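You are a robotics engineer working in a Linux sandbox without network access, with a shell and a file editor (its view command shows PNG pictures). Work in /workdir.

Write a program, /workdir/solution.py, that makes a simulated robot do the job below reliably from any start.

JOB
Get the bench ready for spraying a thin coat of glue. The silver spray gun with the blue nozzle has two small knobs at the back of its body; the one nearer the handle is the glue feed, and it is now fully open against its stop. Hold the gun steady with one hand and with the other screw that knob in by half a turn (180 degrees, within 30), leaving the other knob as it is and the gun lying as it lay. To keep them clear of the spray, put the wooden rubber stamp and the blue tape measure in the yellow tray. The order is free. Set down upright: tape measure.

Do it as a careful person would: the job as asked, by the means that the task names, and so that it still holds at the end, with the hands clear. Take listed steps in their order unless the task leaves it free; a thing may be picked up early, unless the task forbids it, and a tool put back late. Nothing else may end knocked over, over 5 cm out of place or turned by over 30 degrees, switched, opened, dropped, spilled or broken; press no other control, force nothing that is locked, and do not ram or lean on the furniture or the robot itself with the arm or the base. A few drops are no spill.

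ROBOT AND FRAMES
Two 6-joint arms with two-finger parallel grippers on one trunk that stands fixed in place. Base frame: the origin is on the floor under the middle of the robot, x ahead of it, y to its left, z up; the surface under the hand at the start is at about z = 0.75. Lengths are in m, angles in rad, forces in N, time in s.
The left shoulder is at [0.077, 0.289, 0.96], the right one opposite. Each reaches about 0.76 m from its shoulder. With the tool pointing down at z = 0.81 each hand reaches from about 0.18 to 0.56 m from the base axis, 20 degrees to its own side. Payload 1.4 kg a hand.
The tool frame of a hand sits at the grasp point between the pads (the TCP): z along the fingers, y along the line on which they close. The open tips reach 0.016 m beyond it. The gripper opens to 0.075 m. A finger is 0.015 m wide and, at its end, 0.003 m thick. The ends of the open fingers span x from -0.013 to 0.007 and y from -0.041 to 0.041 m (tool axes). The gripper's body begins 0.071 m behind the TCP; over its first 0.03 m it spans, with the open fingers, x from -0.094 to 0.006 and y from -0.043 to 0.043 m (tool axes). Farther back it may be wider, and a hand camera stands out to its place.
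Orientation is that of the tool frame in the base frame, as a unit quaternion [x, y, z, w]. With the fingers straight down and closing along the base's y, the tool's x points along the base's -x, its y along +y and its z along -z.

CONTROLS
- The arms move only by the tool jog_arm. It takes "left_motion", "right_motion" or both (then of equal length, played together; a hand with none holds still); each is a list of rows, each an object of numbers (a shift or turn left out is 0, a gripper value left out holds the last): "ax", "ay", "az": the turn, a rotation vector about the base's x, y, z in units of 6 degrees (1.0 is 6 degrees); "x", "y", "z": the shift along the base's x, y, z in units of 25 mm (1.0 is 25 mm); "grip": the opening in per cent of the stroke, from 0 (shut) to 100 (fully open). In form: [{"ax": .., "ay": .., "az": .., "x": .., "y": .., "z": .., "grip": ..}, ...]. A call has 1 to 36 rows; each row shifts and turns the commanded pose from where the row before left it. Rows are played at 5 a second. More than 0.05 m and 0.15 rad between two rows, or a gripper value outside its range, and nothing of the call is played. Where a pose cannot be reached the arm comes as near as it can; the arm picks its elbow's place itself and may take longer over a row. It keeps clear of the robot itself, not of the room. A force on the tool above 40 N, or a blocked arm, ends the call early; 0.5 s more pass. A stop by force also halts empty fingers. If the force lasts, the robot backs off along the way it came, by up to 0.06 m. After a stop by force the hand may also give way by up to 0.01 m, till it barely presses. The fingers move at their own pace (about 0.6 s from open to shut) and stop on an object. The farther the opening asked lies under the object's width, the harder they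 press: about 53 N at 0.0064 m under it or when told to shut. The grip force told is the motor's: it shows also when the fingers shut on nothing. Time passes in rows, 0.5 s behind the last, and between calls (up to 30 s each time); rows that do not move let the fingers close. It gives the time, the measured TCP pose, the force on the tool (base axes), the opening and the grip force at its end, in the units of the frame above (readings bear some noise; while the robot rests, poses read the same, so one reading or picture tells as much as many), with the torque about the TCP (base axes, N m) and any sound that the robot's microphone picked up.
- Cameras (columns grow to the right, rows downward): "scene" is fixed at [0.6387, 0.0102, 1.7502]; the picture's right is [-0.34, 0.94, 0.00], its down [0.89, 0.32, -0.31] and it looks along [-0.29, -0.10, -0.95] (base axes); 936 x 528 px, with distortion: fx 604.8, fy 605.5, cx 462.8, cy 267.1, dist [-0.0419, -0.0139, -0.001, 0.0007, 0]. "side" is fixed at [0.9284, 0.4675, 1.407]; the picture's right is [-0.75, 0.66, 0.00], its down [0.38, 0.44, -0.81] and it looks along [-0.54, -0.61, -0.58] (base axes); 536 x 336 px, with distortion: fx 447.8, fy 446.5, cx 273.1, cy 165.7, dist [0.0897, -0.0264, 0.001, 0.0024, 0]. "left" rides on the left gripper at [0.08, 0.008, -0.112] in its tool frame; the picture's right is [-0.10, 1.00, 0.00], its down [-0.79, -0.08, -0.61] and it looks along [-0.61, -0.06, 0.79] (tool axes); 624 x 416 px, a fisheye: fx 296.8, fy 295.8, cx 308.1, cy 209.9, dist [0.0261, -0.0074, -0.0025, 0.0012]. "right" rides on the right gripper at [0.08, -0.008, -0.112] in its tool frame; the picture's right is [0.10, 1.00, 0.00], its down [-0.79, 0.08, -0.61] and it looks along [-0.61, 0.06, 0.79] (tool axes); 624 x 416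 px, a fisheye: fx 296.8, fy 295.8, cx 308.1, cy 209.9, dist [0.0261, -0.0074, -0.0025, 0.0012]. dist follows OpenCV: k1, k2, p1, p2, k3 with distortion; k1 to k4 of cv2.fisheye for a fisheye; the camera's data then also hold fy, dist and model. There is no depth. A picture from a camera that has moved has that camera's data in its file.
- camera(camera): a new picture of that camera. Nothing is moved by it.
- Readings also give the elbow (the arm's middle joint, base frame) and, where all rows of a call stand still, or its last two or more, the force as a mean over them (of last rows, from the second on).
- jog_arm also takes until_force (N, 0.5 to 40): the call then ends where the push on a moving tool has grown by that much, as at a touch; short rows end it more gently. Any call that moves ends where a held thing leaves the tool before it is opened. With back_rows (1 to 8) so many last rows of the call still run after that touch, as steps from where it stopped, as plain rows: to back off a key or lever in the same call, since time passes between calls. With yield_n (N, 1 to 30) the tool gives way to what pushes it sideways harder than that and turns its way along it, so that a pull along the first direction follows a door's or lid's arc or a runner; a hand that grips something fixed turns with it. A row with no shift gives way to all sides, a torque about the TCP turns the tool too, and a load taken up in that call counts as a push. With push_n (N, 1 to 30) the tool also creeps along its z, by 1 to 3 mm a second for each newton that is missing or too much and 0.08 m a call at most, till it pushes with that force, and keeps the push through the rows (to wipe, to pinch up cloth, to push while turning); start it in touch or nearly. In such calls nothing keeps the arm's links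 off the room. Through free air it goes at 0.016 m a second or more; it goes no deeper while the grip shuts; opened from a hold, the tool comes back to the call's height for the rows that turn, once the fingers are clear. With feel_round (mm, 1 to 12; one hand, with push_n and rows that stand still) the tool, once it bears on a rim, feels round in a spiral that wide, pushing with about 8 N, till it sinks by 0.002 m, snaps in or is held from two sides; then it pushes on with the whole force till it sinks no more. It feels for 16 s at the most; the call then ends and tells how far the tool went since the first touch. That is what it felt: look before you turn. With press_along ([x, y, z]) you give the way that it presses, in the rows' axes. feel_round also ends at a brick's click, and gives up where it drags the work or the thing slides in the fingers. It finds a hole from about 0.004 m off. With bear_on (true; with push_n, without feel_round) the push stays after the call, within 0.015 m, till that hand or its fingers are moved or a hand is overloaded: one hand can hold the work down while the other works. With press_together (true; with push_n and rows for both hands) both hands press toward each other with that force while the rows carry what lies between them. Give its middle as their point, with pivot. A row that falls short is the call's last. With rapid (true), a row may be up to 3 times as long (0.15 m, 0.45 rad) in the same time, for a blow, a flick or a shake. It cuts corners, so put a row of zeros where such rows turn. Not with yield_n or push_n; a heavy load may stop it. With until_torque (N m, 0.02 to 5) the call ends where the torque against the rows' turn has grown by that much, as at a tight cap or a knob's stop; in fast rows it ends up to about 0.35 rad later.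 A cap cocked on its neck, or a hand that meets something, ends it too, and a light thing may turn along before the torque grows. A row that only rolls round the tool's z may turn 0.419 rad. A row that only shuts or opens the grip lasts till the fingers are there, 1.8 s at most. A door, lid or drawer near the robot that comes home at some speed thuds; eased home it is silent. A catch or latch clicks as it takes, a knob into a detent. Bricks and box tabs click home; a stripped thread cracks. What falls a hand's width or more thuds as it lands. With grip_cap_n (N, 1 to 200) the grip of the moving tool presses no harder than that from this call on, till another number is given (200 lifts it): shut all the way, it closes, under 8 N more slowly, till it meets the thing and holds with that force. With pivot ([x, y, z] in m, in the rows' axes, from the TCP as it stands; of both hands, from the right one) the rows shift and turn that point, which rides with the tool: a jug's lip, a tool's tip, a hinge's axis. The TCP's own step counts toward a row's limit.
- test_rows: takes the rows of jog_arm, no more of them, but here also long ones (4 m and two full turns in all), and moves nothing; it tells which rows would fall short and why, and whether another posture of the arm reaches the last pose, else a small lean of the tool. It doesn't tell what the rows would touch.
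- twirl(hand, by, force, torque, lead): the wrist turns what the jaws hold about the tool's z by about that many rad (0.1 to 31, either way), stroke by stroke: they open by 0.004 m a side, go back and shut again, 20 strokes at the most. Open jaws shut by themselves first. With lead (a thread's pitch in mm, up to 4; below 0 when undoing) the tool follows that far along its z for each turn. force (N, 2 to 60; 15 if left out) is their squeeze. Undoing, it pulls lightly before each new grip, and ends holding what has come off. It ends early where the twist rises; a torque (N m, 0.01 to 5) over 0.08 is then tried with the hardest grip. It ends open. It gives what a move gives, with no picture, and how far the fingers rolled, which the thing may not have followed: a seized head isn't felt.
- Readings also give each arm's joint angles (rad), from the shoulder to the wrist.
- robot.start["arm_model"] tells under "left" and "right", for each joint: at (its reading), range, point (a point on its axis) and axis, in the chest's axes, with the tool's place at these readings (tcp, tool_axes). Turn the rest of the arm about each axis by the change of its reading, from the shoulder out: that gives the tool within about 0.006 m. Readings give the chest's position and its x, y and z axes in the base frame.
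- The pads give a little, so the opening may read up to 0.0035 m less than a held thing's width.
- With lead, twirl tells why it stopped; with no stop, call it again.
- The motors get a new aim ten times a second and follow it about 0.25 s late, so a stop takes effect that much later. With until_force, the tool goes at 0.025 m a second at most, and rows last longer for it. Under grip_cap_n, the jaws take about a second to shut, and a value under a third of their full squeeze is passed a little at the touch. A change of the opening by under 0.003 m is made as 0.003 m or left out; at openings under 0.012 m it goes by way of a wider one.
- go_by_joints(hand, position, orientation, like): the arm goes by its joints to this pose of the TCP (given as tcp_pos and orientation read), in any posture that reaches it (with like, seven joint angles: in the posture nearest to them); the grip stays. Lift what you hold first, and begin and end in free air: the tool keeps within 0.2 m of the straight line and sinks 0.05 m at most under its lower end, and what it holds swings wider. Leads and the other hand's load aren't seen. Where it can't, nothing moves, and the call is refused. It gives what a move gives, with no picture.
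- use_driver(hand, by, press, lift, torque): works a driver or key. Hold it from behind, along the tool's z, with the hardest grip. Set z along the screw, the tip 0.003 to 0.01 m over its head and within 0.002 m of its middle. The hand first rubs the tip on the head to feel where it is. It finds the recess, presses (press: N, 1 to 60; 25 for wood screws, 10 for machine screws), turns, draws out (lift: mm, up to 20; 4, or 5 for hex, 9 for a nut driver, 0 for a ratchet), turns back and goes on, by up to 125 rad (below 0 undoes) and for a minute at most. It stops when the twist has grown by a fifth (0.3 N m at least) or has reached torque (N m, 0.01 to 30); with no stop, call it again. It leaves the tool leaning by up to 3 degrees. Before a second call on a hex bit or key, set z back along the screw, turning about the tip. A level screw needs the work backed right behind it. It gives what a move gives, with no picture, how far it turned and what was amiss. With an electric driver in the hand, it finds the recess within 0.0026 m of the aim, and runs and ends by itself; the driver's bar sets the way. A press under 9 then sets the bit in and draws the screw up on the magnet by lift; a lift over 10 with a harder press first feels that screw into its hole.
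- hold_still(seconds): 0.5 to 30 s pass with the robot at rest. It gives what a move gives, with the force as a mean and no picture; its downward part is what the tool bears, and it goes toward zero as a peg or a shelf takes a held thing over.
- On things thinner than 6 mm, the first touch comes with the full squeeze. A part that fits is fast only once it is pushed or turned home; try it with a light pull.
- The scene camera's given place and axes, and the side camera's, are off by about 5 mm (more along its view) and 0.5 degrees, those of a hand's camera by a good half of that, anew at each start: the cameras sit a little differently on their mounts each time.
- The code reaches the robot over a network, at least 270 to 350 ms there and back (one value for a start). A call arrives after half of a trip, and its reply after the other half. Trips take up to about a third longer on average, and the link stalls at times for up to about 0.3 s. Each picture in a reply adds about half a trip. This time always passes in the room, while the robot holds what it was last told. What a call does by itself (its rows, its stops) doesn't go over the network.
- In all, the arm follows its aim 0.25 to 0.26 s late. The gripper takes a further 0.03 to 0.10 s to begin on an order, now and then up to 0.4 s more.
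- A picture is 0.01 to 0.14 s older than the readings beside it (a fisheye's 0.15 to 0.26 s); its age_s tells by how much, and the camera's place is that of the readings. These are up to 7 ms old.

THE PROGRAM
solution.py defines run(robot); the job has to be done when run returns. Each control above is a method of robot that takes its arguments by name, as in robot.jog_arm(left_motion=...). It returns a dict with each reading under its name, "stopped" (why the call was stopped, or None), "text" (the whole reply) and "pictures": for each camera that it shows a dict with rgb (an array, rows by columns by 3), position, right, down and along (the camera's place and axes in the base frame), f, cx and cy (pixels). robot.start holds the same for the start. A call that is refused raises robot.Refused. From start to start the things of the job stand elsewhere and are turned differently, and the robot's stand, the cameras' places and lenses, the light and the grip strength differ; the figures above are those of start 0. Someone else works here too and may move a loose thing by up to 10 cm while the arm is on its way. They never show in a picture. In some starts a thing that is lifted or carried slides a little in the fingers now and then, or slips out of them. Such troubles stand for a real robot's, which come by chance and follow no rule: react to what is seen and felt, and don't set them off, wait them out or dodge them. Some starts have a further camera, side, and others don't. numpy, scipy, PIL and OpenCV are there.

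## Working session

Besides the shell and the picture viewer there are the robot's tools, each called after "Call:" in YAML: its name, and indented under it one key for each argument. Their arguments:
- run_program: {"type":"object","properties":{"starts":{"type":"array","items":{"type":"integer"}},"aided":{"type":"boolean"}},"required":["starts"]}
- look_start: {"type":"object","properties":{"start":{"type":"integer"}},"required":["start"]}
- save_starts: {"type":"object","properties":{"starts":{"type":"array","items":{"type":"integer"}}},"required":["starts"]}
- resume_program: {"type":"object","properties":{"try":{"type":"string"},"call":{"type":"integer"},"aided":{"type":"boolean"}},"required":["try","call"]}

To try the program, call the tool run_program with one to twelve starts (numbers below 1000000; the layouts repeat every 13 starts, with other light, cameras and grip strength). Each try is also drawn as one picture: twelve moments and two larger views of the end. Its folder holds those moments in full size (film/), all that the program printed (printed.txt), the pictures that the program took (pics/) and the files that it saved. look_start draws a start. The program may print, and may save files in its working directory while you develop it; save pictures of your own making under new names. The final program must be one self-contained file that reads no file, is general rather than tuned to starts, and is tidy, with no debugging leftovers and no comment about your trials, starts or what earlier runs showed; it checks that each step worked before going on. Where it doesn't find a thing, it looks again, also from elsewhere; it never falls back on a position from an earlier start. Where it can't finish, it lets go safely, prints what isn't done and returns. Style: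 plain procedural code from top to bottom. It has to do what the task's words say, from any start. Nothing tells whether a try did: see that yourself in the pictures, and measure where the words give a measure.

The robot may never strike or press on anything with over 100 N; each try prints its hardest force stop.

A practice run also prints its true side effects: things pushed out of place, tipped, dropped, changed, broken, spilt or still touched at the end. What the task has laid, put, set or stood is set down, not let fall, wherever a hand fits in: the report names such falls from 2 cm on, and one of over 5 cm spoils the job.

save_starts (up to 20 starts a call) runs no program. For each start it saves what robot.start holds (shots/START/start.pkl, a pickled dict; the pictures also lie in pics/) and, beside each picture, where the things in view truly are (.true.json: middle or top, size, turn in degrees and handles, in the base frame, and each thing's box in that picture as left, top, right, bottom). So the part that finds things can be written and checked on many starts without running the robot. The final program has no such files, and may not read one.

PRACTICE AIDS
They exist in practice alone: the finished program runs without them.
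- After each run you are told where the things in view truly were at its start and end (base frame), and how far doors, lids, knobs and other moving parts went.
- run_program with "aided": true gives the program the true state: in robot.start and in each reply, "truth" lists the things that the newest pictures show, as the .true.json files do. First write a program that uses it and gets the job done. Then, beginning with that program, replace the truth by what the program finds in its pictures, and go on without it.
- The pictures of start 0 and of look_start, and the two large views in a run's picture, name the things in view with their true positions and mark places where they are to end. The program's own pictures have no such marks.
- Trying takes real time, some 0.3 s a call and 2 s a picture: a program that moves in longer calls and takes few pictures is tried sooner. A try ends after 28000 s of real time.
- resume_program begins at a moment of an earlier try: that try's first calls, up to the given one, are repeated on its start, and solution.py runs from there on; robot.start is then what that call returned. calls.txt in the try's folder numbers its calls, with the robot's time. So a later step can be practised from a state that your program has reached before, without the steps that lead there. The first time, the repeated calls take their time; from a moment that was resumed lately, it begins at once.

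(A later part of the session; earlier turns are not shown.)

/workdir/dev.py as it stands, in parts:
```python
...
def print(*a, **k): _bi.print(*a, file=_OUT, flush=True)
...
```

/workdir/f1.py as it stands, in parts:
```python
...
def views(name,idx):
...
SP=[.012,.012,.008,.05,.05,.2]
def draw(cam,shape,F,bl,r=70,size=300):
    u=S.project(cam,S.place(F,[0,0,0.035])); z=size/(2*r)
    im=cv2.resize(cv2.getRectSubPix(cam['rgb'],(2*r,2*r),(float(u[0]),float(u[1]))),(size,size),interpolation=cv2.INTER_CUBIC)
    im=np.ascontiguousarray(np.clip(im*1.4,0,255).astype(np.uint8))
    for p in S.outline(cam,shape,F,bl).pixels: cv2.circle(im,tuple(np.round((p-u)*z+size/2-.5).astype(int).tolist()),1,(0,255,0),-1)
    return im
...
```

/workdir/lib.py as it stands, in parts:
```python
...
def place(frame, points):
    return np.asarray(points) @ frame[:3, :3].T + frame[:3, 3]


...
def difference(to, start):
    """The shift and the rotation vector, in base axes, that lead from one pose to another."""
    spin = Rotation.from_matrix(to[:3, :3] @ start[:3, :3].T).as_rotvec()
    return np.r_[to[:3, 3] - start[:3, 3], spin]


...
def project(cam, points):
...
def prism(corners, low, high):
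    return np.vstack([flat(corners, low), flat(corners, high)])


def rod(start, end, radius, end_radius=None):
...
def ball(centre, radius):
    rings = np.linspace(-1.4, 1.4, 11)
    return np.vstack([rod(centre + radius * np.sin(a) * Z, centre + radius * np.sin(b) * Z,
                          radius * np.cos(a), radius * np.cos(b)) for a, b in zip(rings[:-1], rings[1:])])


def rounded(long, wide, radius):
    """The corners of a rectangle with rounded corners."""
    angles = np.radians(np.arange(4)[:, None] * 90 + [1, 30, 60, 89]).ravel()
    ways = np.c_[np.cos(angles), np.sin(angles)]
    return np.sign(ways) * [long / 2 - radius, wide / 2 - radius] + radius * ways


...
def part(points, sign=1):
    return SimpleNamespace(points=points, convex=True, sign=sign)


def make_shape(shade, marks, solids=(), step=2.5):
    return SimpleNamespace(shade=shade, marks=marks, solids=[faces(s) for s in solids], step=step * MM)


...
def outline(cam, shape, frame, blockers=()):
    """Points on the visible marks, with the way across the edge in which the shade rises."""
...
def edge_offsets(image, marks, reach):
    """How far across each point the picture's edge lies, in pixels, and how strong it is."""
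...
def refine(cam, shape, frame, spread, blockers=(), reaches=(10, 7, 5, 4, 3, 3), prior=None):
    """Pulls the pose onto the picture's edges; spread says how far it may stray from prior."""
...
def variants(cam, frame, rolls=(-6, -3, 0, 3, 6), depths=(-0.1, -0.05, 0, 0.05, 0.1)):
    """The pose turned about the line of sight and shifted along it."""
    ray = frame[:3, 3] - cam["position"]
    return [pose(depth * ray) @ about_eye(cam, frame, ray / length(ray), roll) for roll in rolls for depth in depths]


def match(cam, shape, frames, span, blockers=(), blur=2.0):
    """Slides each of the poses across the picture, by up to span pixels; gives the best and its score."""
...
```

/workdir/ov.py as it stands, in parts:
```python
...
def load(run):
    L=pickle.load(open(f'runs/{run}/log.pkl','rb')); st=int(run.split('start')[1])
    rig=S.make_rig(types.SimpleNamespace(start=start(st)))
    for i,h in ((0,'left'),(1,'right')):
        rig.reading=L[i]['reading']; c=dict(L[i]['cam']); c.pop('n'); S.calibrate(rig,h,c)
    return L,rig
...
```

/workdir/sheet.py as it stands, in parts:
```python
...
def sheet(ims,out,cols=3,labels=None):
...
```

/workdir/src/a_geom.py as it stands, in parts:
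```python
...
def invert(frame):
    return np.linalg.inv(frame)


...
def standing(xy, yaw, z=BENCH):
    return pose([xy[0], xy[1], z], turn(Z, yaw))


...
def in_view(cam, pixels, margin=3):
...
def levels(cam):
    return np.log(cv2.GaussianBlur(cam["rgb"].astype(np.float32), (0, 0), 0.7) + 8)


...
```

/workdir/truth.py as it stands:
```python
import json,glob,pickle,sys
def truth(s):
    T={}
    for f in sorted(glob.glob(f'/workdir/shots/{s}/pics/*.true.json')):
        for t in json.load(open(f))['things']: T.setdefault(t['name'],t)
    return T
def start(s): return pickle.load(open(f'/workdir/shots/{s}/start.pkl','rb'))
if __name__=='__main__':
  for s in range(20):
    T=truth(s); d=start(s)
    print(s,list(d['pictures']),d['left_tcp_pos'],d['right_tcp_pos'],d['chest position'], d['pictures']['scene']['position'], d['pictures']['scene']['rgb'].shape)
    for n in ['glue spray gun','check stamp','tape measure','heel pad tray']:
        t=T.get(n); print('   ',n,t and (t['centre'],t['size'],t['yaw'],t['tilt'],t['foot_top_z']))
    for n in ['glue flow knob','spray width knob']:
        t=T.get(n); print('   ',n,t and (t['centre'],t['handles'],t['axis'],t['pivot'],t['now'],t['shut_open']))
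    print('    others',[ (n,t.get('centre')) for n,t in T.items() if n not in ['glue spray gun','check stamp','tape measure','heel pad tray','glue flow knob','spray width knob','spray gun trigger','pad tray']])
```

```bash
cd /workdir && cat sheet.py geo.py | head -60; cat src/[a-z]_*.py > lib.py; cat > f2.py <<'E'
import f1,lib as S,numpy as np,cv2,sys
from sheet import sheet
def crop(cam,F,r,size):
    u=S.project(cam,S.place(F,[0,0,0.035]))
    im=cv2.resize(cv2.getRectSubPix(cam['rgb'],(2*r,2*r),(float(u[0]),float(u[1]))),(size,size),interpolation=cv2.INTER_CUBIC)
    return np.ascontiguousarray(np.clip(im*1.4,0,255).astype(np.uint8))
if __name__=='__main__':
    ims=[];lab=[]
    for name,idx in (('check stamp',(5,)),('tape measure',(7,))):
        for l,cam,F,bl in f1.views(name,idx)[:8]:
            ims.append(crop(cam,F,85,380)); lab.append(l)
    sheet(ims,'v/a.png',4,lab)
E
python3 f2.py; python3 -c "
from truth import *
T=truth(0)
for n,t in T.items(): print(n,{k:v for k,v in t.items() if k!='name'})
"
```

```text
import sys,pickle,cv2,numpy as np
def sheet(ims,out,cols=3,labels=None):
    H=max(i.shape[0] for i in ims); W=max(i.shape[1] for i in ims)
    rows=(len(ims)+cols-1)//cols
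    S=np.zeros((rows*H,cols*W,3),np.uint8)
    for k,i in enumerate(ims):
        if i.ndim==2: i=np.dstack([i]*3)
        i=np.ascontiguousarray(np.clip(i,0,255).astype(np.uint8)); cv2.putText(i,str(labels[k] if labels else k),(4,16),0,0.55,(255,255,0),1)
        S[k//cols*H:k//cols*H+i.shape[0],k%cols*W:k%cols*W+i.shape[1]]=i
    cv2.imwrite(out,S[...,::-1])
import numpy as np, cv2
def project(cam,P):
    P=np.asarray(P,float); d=P-np.asarray(cam['position'])
    x=d@np.asarray(cam['right']); y=d@np.asarray(cam['down']); z=d@np.asarray(cam['along'])
    k=cam['dist']
    if cam['model']=='fisheye':
        r=np.hypot(x,y)+1e-12; th=np.arctan2(r,z); t2=th*th
        s=th*(1+t2*(k[0]+t2*(k[1]+t2*(k[2]+t2*k[3]))))/r
        a,b=x*s,y*s
    else:
        x=x/z;y=y/z;r2=x*x+y*y; s=1+r2*(k[0]+r2*(k[1]+r2*k[4]))
        a=x*s+2*k[2]*x*y+k[3]*(r2+2*x*x); b=y*s+k[2]*(r2+2*y*y)+2*k[3]*x*y
    return np.stack([cam['f']*a+cam['cx'],cam['fy']*b+cam['cy']],-1)
def ortho(cam,x0,x1,y0,y1,z,res):
    xs=np.arange(x1,x0,-res); ys=np.arange(y1,y0,-res)
    X,Y=np.meshgrid(xs,ys,indexing='ij')
    uv=project(cam,np.stack([X,Y,np.full_like(X,z)],-1)).astype(np.float32)
    return cv2.remap(cam['rgb'],uv[...,0],uv[...,1],cv2.INTER_CUBIC)
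GA=np.array([0.931,0.358,0.069]); GA/=np.linalg.norm(GA)
GN=np.array([-0.069,-0.012,1.0]); GN-=GA*(GN@GA); GN/=np.linalg.norm(GN)
GL=np.cross(GN,GA); GR=np.stack([GA,GL,GN],1); GO=np.array([0.537,-0.107,0.765])
def plane_view(cam,o,ex,ey,xr,yr,res):
    xs=np.arange(xr[0],xr[1],res); ys=np.arange(yr[1],yr[0],-res)
    X,Y=np.meshgrid(xs,ys)
    uv=project(cam,o+X[...,None]*ex+Y[...,None]*ey).astype(np.float32)
    return cv2.remap(cam['rgb'],uv[...,0],uv[...,1],cv2.INTER_CUBIC)
def grid(im,xr,yr,res,step=0.01):
    im=np.ascontiguousarray(np.clip(im,0,255).astype(np.uint8)); ov=im.copy()
    for x in np.arange(np.ceil(xr[0]/step)*step,xr[1],step):
        u=int(round((x-xr[0])/res)); cv2.line(ov,(u,0),(u,im.shape[0]),(0,255,0),1); cv2.putText(im,'%d'%round(x*1000),(u+2,im.shape[0]-4),0,0.4,(255,255,255),1)
    for y in np.arange(np.ceil(yr[0]/step)*step,yr[1],step):
        v=int(round((yr[1]-y)/res)); cv2.line(ov,(0,v),(im.shape[1],v),(0,255,0),1); cv2.putText(im,'%d'%round(y*1000),(2,v-2),0,0.4,(255,255,255),1)
    return cv2.addWeighted(im,0.82,ov,0.18,0)
glue spray gun {'centre': [0.618, -0.128, 0.771], 'size': [0.159, 0.038, 0.204], 'yaw': 21.0, 'tilt': 91, 'foot_top_z': [0.745, 0.797], 'box': [135, 267, 256, 317]}
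glue flow knob {'centre': [0.527, -0.111, 0.765], 'handles': [[0.524, -0.112, 0.764]], 'moves': 'turns', 'axis': [-0.93, -0.36, -0.07], 'pivot': [0.537, -0.107, 0.765], 'now': 360.0, 'shut_open': [0.0, 360.0]}
check stamp {'centre': [0.349, -0.141, 0.789], 'size': [0.062, 0.032, 0.078], 'yaw': -112.0, 'tilt': 0, 'foot_top_z': [0.75, 0.828], 'handles': [[0.349, -0.141, 0.811]], 'box': [93, 132, 151, 186]}
pad tray {'top': [0.372, 0.037, 0.754], 'size': [0.194, 0.134], 'yaw': 174.0}
tape measure {'centre': [0.448, 0.185, 0.783], 'size': [0.072, 0.032, 0.067], 'yaw': 161.0, 'tilt': 1, 'foot_top_z': [0.75, 0.817], 'box': [367, 161, 416, 229]}
heel pad tray {'centre': [0.372, 0.037, 0.77], 'size': [0.2, 0.14, 0.04], 'yaw': 174.0, 'tilt': 0, 'foot_top_z': [0.75, 0.79], 'box': [171, 58, 323, 230]}
spray width knob {'centre': [0.527, -0.088, 0.765], 'handles': [[0.526, -0.089, 0.765]], 'moves': 'turns', 'axis': [-0.93, -0.36, -0.07], 'pivot': [0.529, -0.088, 0.765], 'now': 180.0, 'shut_open': [0.0, 180.0]}
spray gun trigger {'centre': [0.624, -0.126, 0.771], 'handles': [[0.627, -0.131, 0.771]], 'moves': 'turns', 'axis': [0.07, 0.01, -1.0], 'pivot': [0.603, -0.073, 0.77], 'now': -0.0, 'shut_open': [0.0, 16.0]}
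crumpled film scrap {'centre': [0.718, -0.259, 0.755], 'corners': [[0.732, -0.261, 0.757], [0.708, -0.252, 0.753], [0.704, -0.257, 0.757], [0.728, -0.266, 0.754]], 'top_z': 0.763}
medium foam insole {'centre': [0.696, 0.176, 0.755], 'size': [0.25, 0.092, 0.003], 'yaw': -179.0, 'tilt': 1, 'foot_top_z': [0.752, 0.758], 'box': [347, 255, 390, 297]}
```

View /workdir/v/a.png

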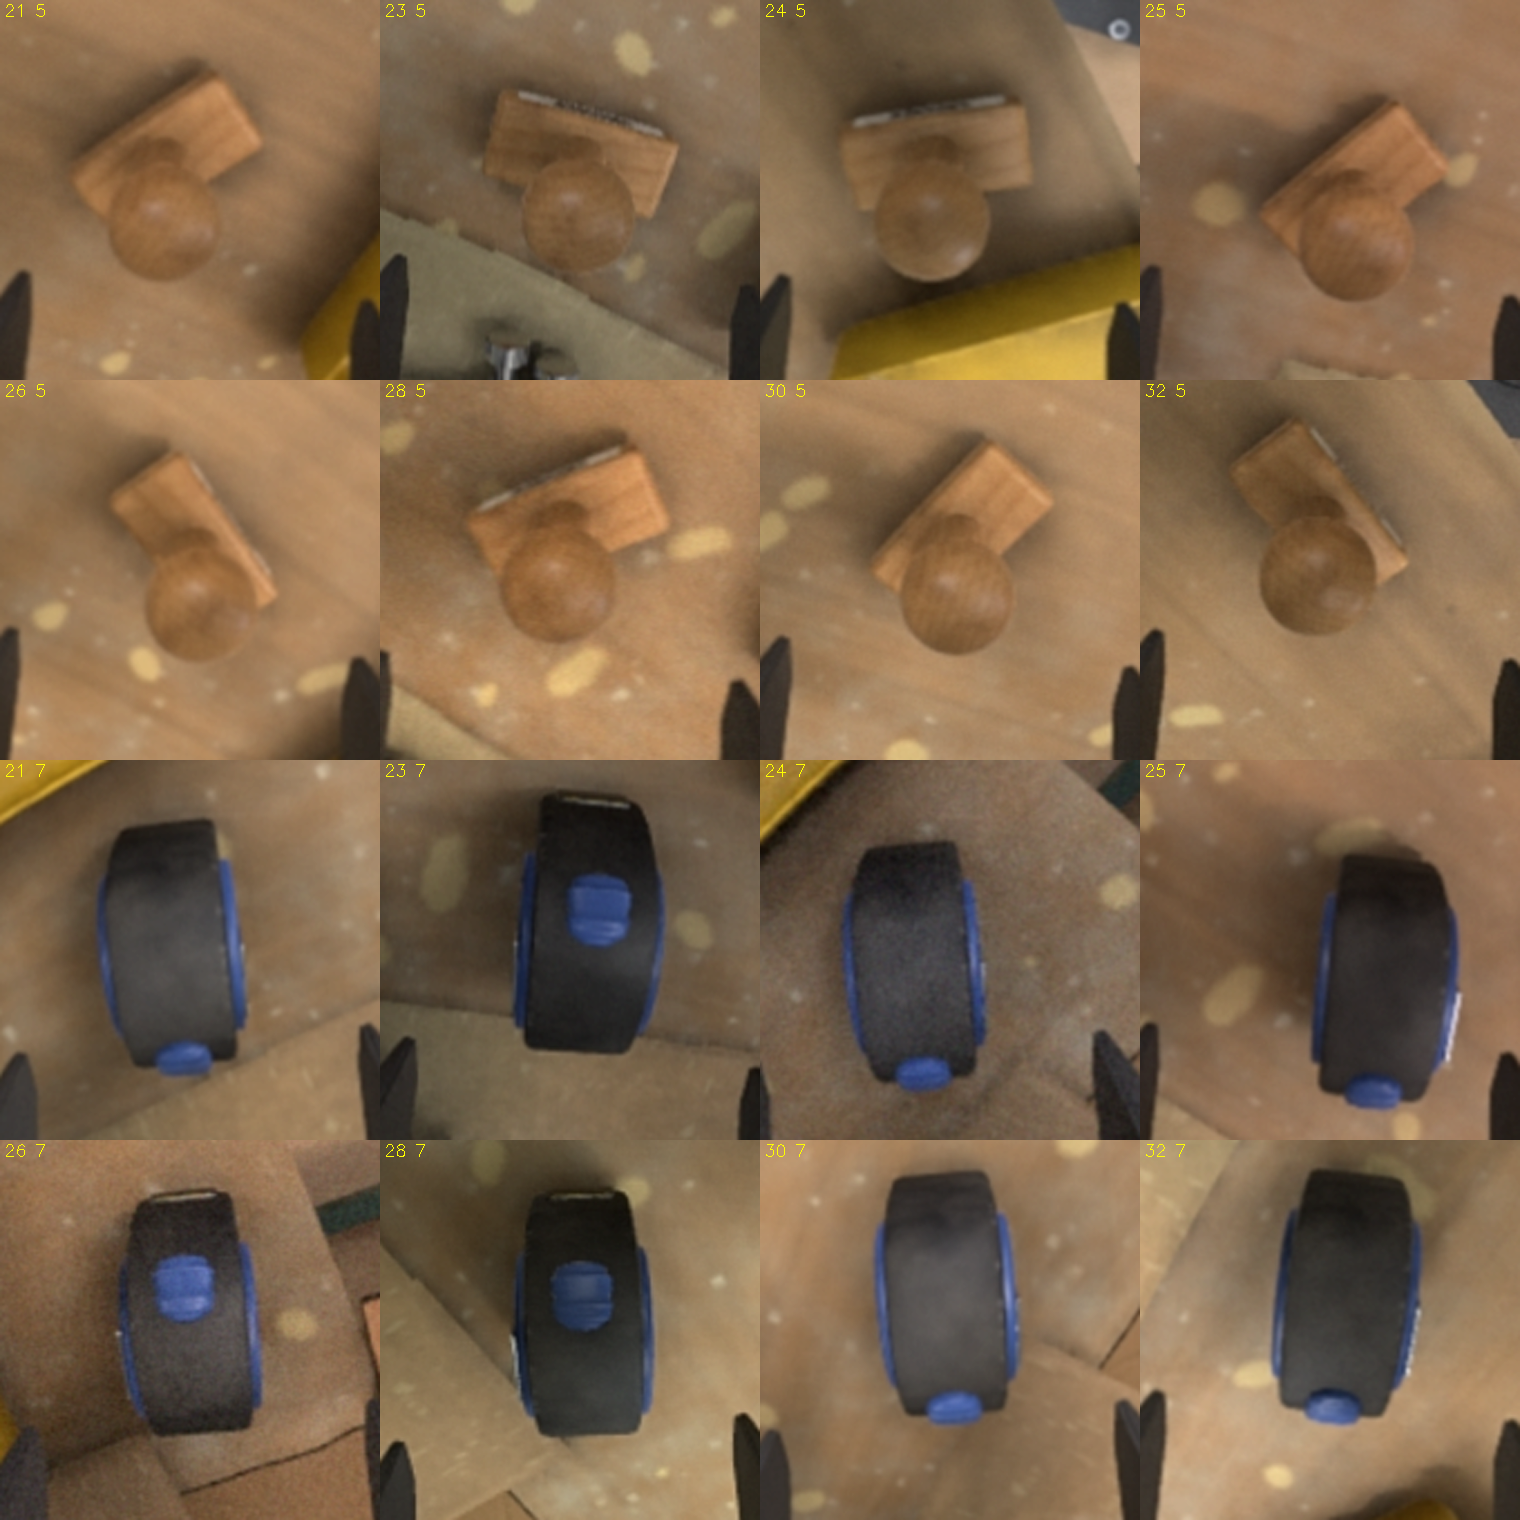

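```bash
cd /workdir && cat > f3.py <<'E'
import f1,lib as S,numpy as np,cv2,sys
from sheet import sheet
def crop(im,cam,F,r,size,gain):
    u=S.project(cam,S.place(F,[0,0,0.035]))
    c=cv2.getRectSubPix(im.astype(np.float32),(2*r,2*r),(float(u[0]),float(u[1])))
    c=cv2.resize(c,(size,size),interpolation=cv2.INTER_CUBIC)
    return np.clip((c-np.median(c))*gain+90,0,255)
ims=[];lab=[]
for l,cam,F,bl in f1.views('check stamp',(5,)):
    L=S.levels(cam)
    for w,g in (([1,0,-1],400),([1,-1,0],800),([2.5,-2.8,.3],350),([.33,.33,.33],200)):
        ims.append(crop(cv2.GaussianBlur(L,(0,0),.8)@np.float32(w),cam,F,70,190,g)); lab.append(l)
sheet(ims,'v/a.png',8,lab)
E
python3 f3.py
```

```text
(no output)
```

View /workdir/v/a.png

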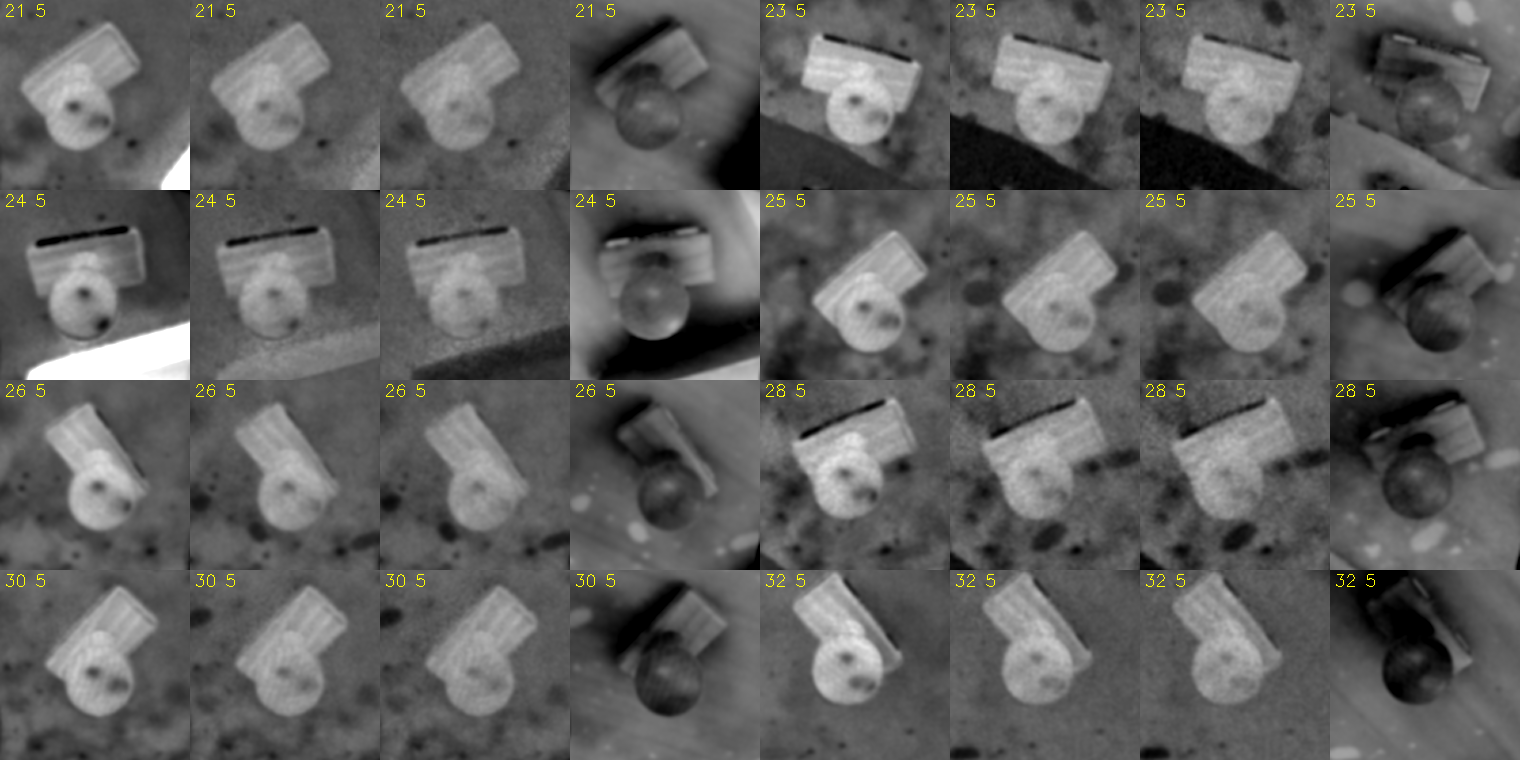

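```bash
cd /workdir && cat > f4.py <<'E'
import f1,lib as S,numpy as np,cv2,sys,pickle,glob
from sheet import sheet
from f2 import crop
C=[]
for d in sorted(glob.glob('runs/01[1-4]_start*')):
    L=pickle.load(open(d+'/log.pkl','rb'))
    T=L[-1].get('truth')
    if not T: continue
    for name in ('tape measure','check stamp'):
        if name not in T: continue
        t=T[name]; F=S.standing(t['centre'],t['yaw'])
        for i,e in enumerate(L):
            cam=e['cam']; c=S.place(F,[0,0,.035]); u=S.project(cam,c)
            if not S.in_view(cam,u,50): continue
            ray=S.place(S.invert(F),cam['position'])-[0,0,.035]; dist=np.linalg.norm(ray)
            side=abs(ray[1])/dist
            C.append((name,side**2*cam['f']/dist,d[5:],i,cam,F,dist))
ims=[];lab=[]
for name in ('tape measure','check stamp'):
    seen=set()
    for c in sorted([c for c in C if c[0]==name],key=lambda c:-c[1]):
        if (c[2][3:]) in seen: continue
        seen.add(c[2][3:]); ims.append(crop(c[4],c[5],int(0.065*c[4]['f']/c[6]),300)); lab.append('%s %d'%(c[2],c[3]))
        if len(seen)==5: break
sheet(ims,'v/a.png',5,lab)
E
python3 f4.py
```

```text
(no output)
```

View /workdir/v/a.png

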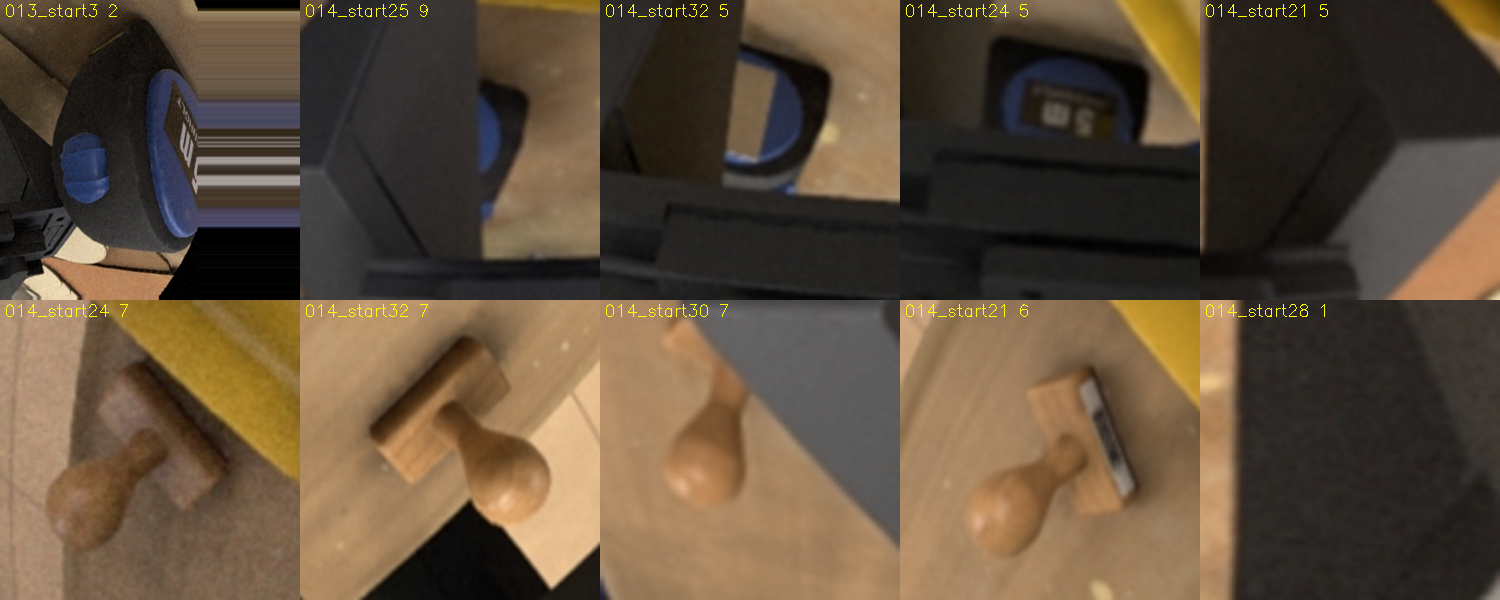

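```bash
cd /workdir && cat > f5.py <<'E'
import f1,lib as S,numpy as np,cv2,sys,functools
from lib import *
from sheet import sheet
def cached(f):
    c={}
    def g(cam):
        if id(cam) not in c: c[id(cam)]=f(cam)
        return c[id(cam)]
    return g
@cached
def wood(cam): return cv2.GaussianBlur(levels(cam),(0,0),0.8)@np.float32([3.6,-3.4,-0.2])
@cached
def slate(cam): return levels(cam)@np.float32([-0.9,0,0.5])
def stamp(D=30,top=22,low=4,r=16.5,neck=34):
    parts=[prism(rounded(62,D,3),low,top),np.vstack([ball((78-r)*Z,r),rod((0,0,neck),(0,0,neck+1),7)])]
    return make_shape(wood,[part(p) for p in parts],parts)
def tape(L=70,H=65,R=28,t=13.5,d=15.5,r=25,zc=33):
    side=rounded(L,H,R)+[0,H/2]
    case=prism(np.vstack([side,rounded(L,10,3)+[0,5]]),-t,t)[:,[0,2,1]]
    parts=[case,rod((0,-d,zc),(0,d,zc),r)]
    return make_shape(slate,[part(p) for p in parts],parts)
def score(shape,V,F):
    tot=[];G=[]
    for (l,cam,F0,bl),f in zip(V,F):
        r=refine(cam,shape,f,f1.SP,bl,reaches=(4,3,3),prior=F0); G.append(r.frame)
        m=outline(cam,shape,r.frame,bl); o,s=edge_offsets(shape.shade(cam),m,3)
        tot.append((np.clip(s/0.2,0,1)*np.exp(-(o/1.0)**2)*m.weight).sum()/m.weight.sum())
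    return np.mean(tot),G
if __name__=='__main__':
  which=sys.argv[1]
  mk,name,idx,P={'s':(stamp,'check stamp',(2,3,4,5),dict(D=30,top=22,low=4,r=16.5,neck=34)),'t':(tape,'tape measure',(2,3,6,7),dict(L=70,H=65,R=28,t=13.5,d=15.5,r=25,zc=33))}[which]
  V=f1.views(name,idx); sh=mk(**P)
  F=[refine(cam,sh,match(cam,sh,variants(cam,F0) if cam['model']=='fisheye' else [F0],40 if cam['model']=='fisheye' else 10,bl)[0],f1.SP,bl,prior=F0).frame for l,cam,F0,bl in V]
  best,F=score(mk(**P),V,F)
  for step in (2,1,1,.5):
    for k in P:
        for s in (1,-1):
            while True:
                Q=dict(P); Q[k]+=s*step*(0.5 if k in 'td' else 1); sc,G=score(mk(**Q),V,F)
                if sc>best+5e-4: best,P,F=sc,Q,G
                else: break
    print(which,round(best,3),P,flush=True)
  sh=mk(**P); ims=[];lab=[]
  for (l,cam,F0,bl),f in zip(V,F):
    r=refine(cam,sh,f,f1.SP,bl,prior=F0)
    if cam['model']=='fisheye': print(l,'%.2f'%r.support,difference(r.frame,F0)[:3]*1000,np.degrees(difference(r.frame,F0)[3:]))
    if l[-1] in '357': ims.append(f1.draw(cam,sh,r.frame,bl,70 if cam['model']=='fisheye' else 26,size=190)); lab.append(l+' %.2f'%r.support)
  sheet(ims,f'v/{which}.png',8,lab)
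E
(python3 f5.py s > v/s.txt &  python3 f5.py t > v/t.txt; wait); cat v/s.txt v/t.txt; python3 -c "
import cv2,numpy as np
cv2.imwrite('/workdir/v/a.png',np.vstack([cv2.imread('/workdir/v/s.png'),cv2.imread('/workdir/v/t.png')]))"
```

```text
s 0.476 {'D': 28, 'top': 22, 'low': 4, 'r': 16.5, 'neck': 36}
s 0.48 {'D': 28, 'top': 22, 'low': 4, 'r': 15.5, 'neck': 36}
s 0.491 {'D': 27, 'top': 20, 'low': 4, 'r': 15.5, 'neck': 36}
s 0.491 {'D': 27, 'top': 20, 'low': 4, 'r': 15.5, 'neck': 36}
21 4 0.64 [ -1.2 -13.7  -0.4] [-4.1  2.7 -0.2]
21 5 0.66 [ -0.4 -10.4  -0.8] [-3.6  2.9 -0.5]
23 4 0.76 [-3.6  1.2 -3.1] [ 0.3  0.4 -0.9]
23 5 0.74 [-2.3  1.9 -2.8] [ 0.7 -0.5 -0.7]
24 4 0.68 [ 0.5 -6.   0.1] [0.4 1.4 2.1]
24 5 0.63 [ 2.1 -2.9 -3. ] [0.9 1.8 2.8]
25 4 0.69 [ 6.4 11.1  1.8] [ 1.2 -1.5 -1. ]
25 5 0.74 [ 5.2 11.3  0.7] [ 2.7 -2.6  0.2]
26 4 0.72 [0.3 2.  0.5] [-0.2 -1.3  3.8]
26 5 0.67 [-0.1  3.4  0.9] [ 1.3 -2.5  2.4]
28 4 0.72 [-12.1  -5.6   4.5] [ 1.6  3.9 -2.3]
28 5 0.71 [-8.5 -4.9  2.1] [ 1.8  3.8 -1.9]
30 4 0.62 [-6.7 -0.  -4. ] [-1.2  3.2 -1.8]
30 5 0.66 [-4.6  1.2 -0. ] [ 0.5  0.5 -1.5]
32 4 0.81 [ -6.2 -11.    0.7] [-1.2  1.2  1. ]
32 5 0.76 [-4.9 -9.2  2.3] [0.6 0.5 0. ]
t 0.668 {'L': 66, 'H': 65, 'R': 30, 't': 16.5, 'd': 14.5, 'r': 25, 'zc': 33}
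t 0.68 {'L': 66, 'H': 65, 'R': 31, 't': 16.0, 'd': 14.0, 'r': 25, 'zc': 33}
t 0.689 {'L': 66, 'H': 65, 'R': 31, 't': 15.5, 'd': 13.5, 'r': 25, 'zc': 33}
t 0.689 {'L': 66, 'H': 64.5, 'R': 31, 't': 15.5, 'd': 13.5, 'r': 25, 'zc': 33}
21 6 0.77 [-2.1 -0.5 10. ] [ 5.2 -0.4  2.9]
21 7 0.76 [-3.1  1.7 10.1] [ 5.9 -0.5  3. ]
23 6 0.78 [-6.4 -0.1  7.9] [-4.1 -0.2 -1.1]
23 7 0.76 [-5.9 -0.5  6.2] [-4.2 -0.1 -2.2]
24 6 0.75 [-1.5 -9.   8.7] [ 3.8 -3.3  0.4]
24 7 0.76 [-2.4 -6.5  9. ] [ 3.9 -3.2  1.6]
25 6 0.78 [ 1.1 18.8 11.2] [-3.2 -1.7 -0.8]
25 7 0.76 [-1.3 14.5 12.6] [-2.7 -1.6 -0.9]
26 6 0.81 [-0.9  8.2  8.3] [ 6.7 -2.6  1.8]
26 7 0.64 [-2.9  1.   6.2] [-3.3  1.1 -0.9]
28 6 0.77 [-14.4   0.5  11.4] [3.4 7.8 0.5]
28 7 0.62 [-5.4 -1.1  9.1] [-1.2 -2.  -2.8]
30 6 0.72 [-2.9 15.9 14.3] [ 5.1 -4.5  0.2]
30 7 0.71 [-1.4 16.3 13.3] [ 5.7 -4.7  1.2]
32 6 0.77 [  7.4 -12.1  11.1] [ 0.6 -6.1 -2.9]
32 7 0.72 [  8.2 -11.6  10.7] [ 1.  -5.6 -3.2]
```

View /workdir/v/a.png

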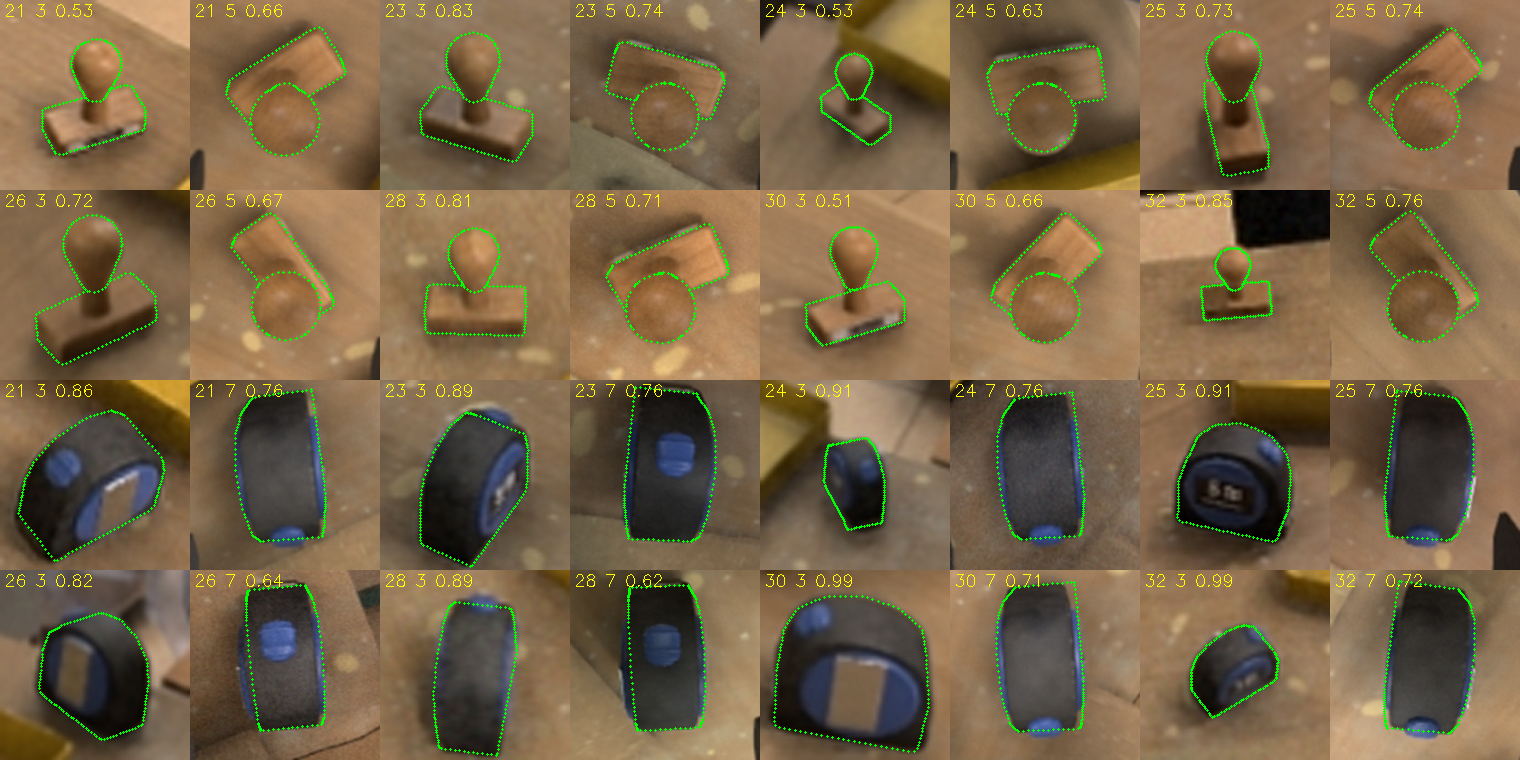

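```bash
cd /workdir && cat > f6.py <<'E'
from f5 import *
import f1
f1.SP[:]=[.012,.012,.003,.03,.03,.2]
def tape(L=72,H=65,R=28,t=14,d=17.5,r=25,zc=31,rb=5):
    side=rounded(L,H,min(R,H/2))+[0,H/2]
    case=prism(np.vstack([side,rounded(L,2*rb+1,rb)+[0,rb+.5]]),-t,t)[:,[0,2,1]]
    parts=[case,rod((0,-d,zc),(0,d,zc),r)]
    return make_shape(slate,[part(p) for p in parts],parts)
which=sys.argv[1]
P={'a':dict(L=72,H=65,R=28,t=14.5,d=18,r=25,zc=31,rb=5),'b':dict(L=70,H=67,R=30,t=14,d=17,r=27,zc=34,rb=5)}[which]; mk=tape
V=f1.views('tape measure',(3,6,7)); sh=mk(**P)
F=[refine(cam,sh,match(cam,sh,variants(cam,F0,depths=(0,)) if cam['model']=='fisheye' else [F0],40 if cam['model']=='fisheye' else 10,bl)[0],f1.SP,bl,prior=F0).frame for l,cam,F0,bl in V]
best,F=score(mk(**P),V,F); print(best)
for step in (2,1,1,.5):
    for k in P:
        for s in (1,-1):
            while True:
                Q=dict(P); Q[k]+=s*step*(0.4 if k in 'td' else 1); sc,G=score(mk(**Q),V,F)
                if sc>best+5e-4: best,P,F=sc,Q,G
                else: break
    print(which,round(best,3),P,flush=True)
sh=mk(**P); ims=[];lab=[]
for (l,cam,F0,bl),f in zip(V,F):
    r=refine(cam,sh,f,[.012,.012,.008,.05,.05,.2],bl,prior=F0)
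    if l[-1]=='7': print(l,'%.2f'%r.support,difference(r.frame,F0)[:3]*1000,np.degrees(difference(r.frame,F0)[3:]))
    if l[-1] in '37': ims.append(f1.draw(cam,sh,r.frame,bl,75 if cam['model']=='fisheye' else 32,size=190)); lab.append(l+' %.2f'%r.support)
sheet(ims,f'v/t{which}.png',8,lab)
E
(python3 f6.py a > v/s.txt &  python3 f6.py b > v/t.txt; wait); cat v/s.txt v/t.txt; python3 -c "
import cv2,numpy as np
cv2.imwrite('/workdir/v/a.png',np.vstack([cv2.imread('/workdir/v/ta.png'),cv2.imread('/workdir/v/tb.png')]))"
```

```text
0.5427360365620238
a 0.661 {'L': 66, 'H': 67, 'R': 32, 't': 14.5, 'd': 18, 'r': 25, 'zc': 29, 'rb': 3}
a 0.67 {'L': 66, 'H': 67, 'R': 32, 't': 14.5, 'd': 18.4, 'r': 25, 'zc': 27, 'rb': 3}
a 0.67 {'L': 66, 'H': 67, 'R': 32, 't': 14.5, 'd': 18.4, 'r': 25, 'zc': 27, 'rb': 3}
a 0.672 {'L': 66, 'H': 67, 'R': 32, 't': 14.5, 'd': 18.4, 'r': 24.5, 'zc': 27.5, 'rb': 3}
21 7 0.77 [-4.  -0.6 10.2] [4.6 1.2 2.8]
23 7 0.77 [-5.2  2.   2.6] [-3.1  0.7 -2. ]
24 7 0.84 [-3.7 -8.5  6.7] [ 2.9 -2.1  2. ]
25 7 0.87 [-2.2 16.9 10.6] [-1.5 -0.4 -1.5]
26 7 0.52 [-2.3  2.5  6.6] [-0.8 -2.2  0.3]
28 7 0.59 [-5.9 -0.5  8.9] [ 1.8 -1.  -2.8]
30 7 0.84 [-3.1 14.7  8.7] [ 6.6 -2.9  1.8]
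32 7 0.86 [  5.7 -12.2   6.5] [-0.8 -5.  -3.8]
0.4855033040160856
b 0.659 {'L': 66, 'H': 71, 'R': 34, 't': 14, 'd': 17.0, 'r': 27, 'zc': 32, 'rb': 7}
b 0.668 {'L': 66, 'H': 71, 'R': 34, 't': 13.6, 'd': 17.0, 'r': 27, 'zc': 31, 'rb': 6}
b 0.668 {'L': 66, 'H': 71, 'R': 34, 't': 13.6, 'd': 17.0, 'r': 27, 'zc': 31, 'rb': 6}
b 0.671 {'L': 66, 'H': 71, 'R': 34, 't': 13.6, 'd': 17.0, 'r': 27.5, 'zc': 30.5, 'rb': 6}
21 7 0.88 [-3.2  0.8  5.8] [ 5.9 -0.5  4.5]
23 7 0.76 [-5.3  0.5  0.7] [-4.6  0.  -2.9]
24 7 0.89 [-2.9 -7.2  5. ] [ 3.7 -3.4  3.2]
25 7 0.89 [-1.8 15.5  9.5] [-2.  -1.9 -2.6]
26 7 0.42 [-3.5  3.3  9.3] [-2.  -4.2  0.6]
28 7 0.48 [-7.7 -2.3 12.5] [ 3.1 -1.8 -2.1]
30 7 0.81 [-1.9 15.8  8.4] [ 5.7 -5.1  2.2]
32 7 0.53 [  4.6 -14.3  18.5] [ 1.9  1.4 -1.1]
```

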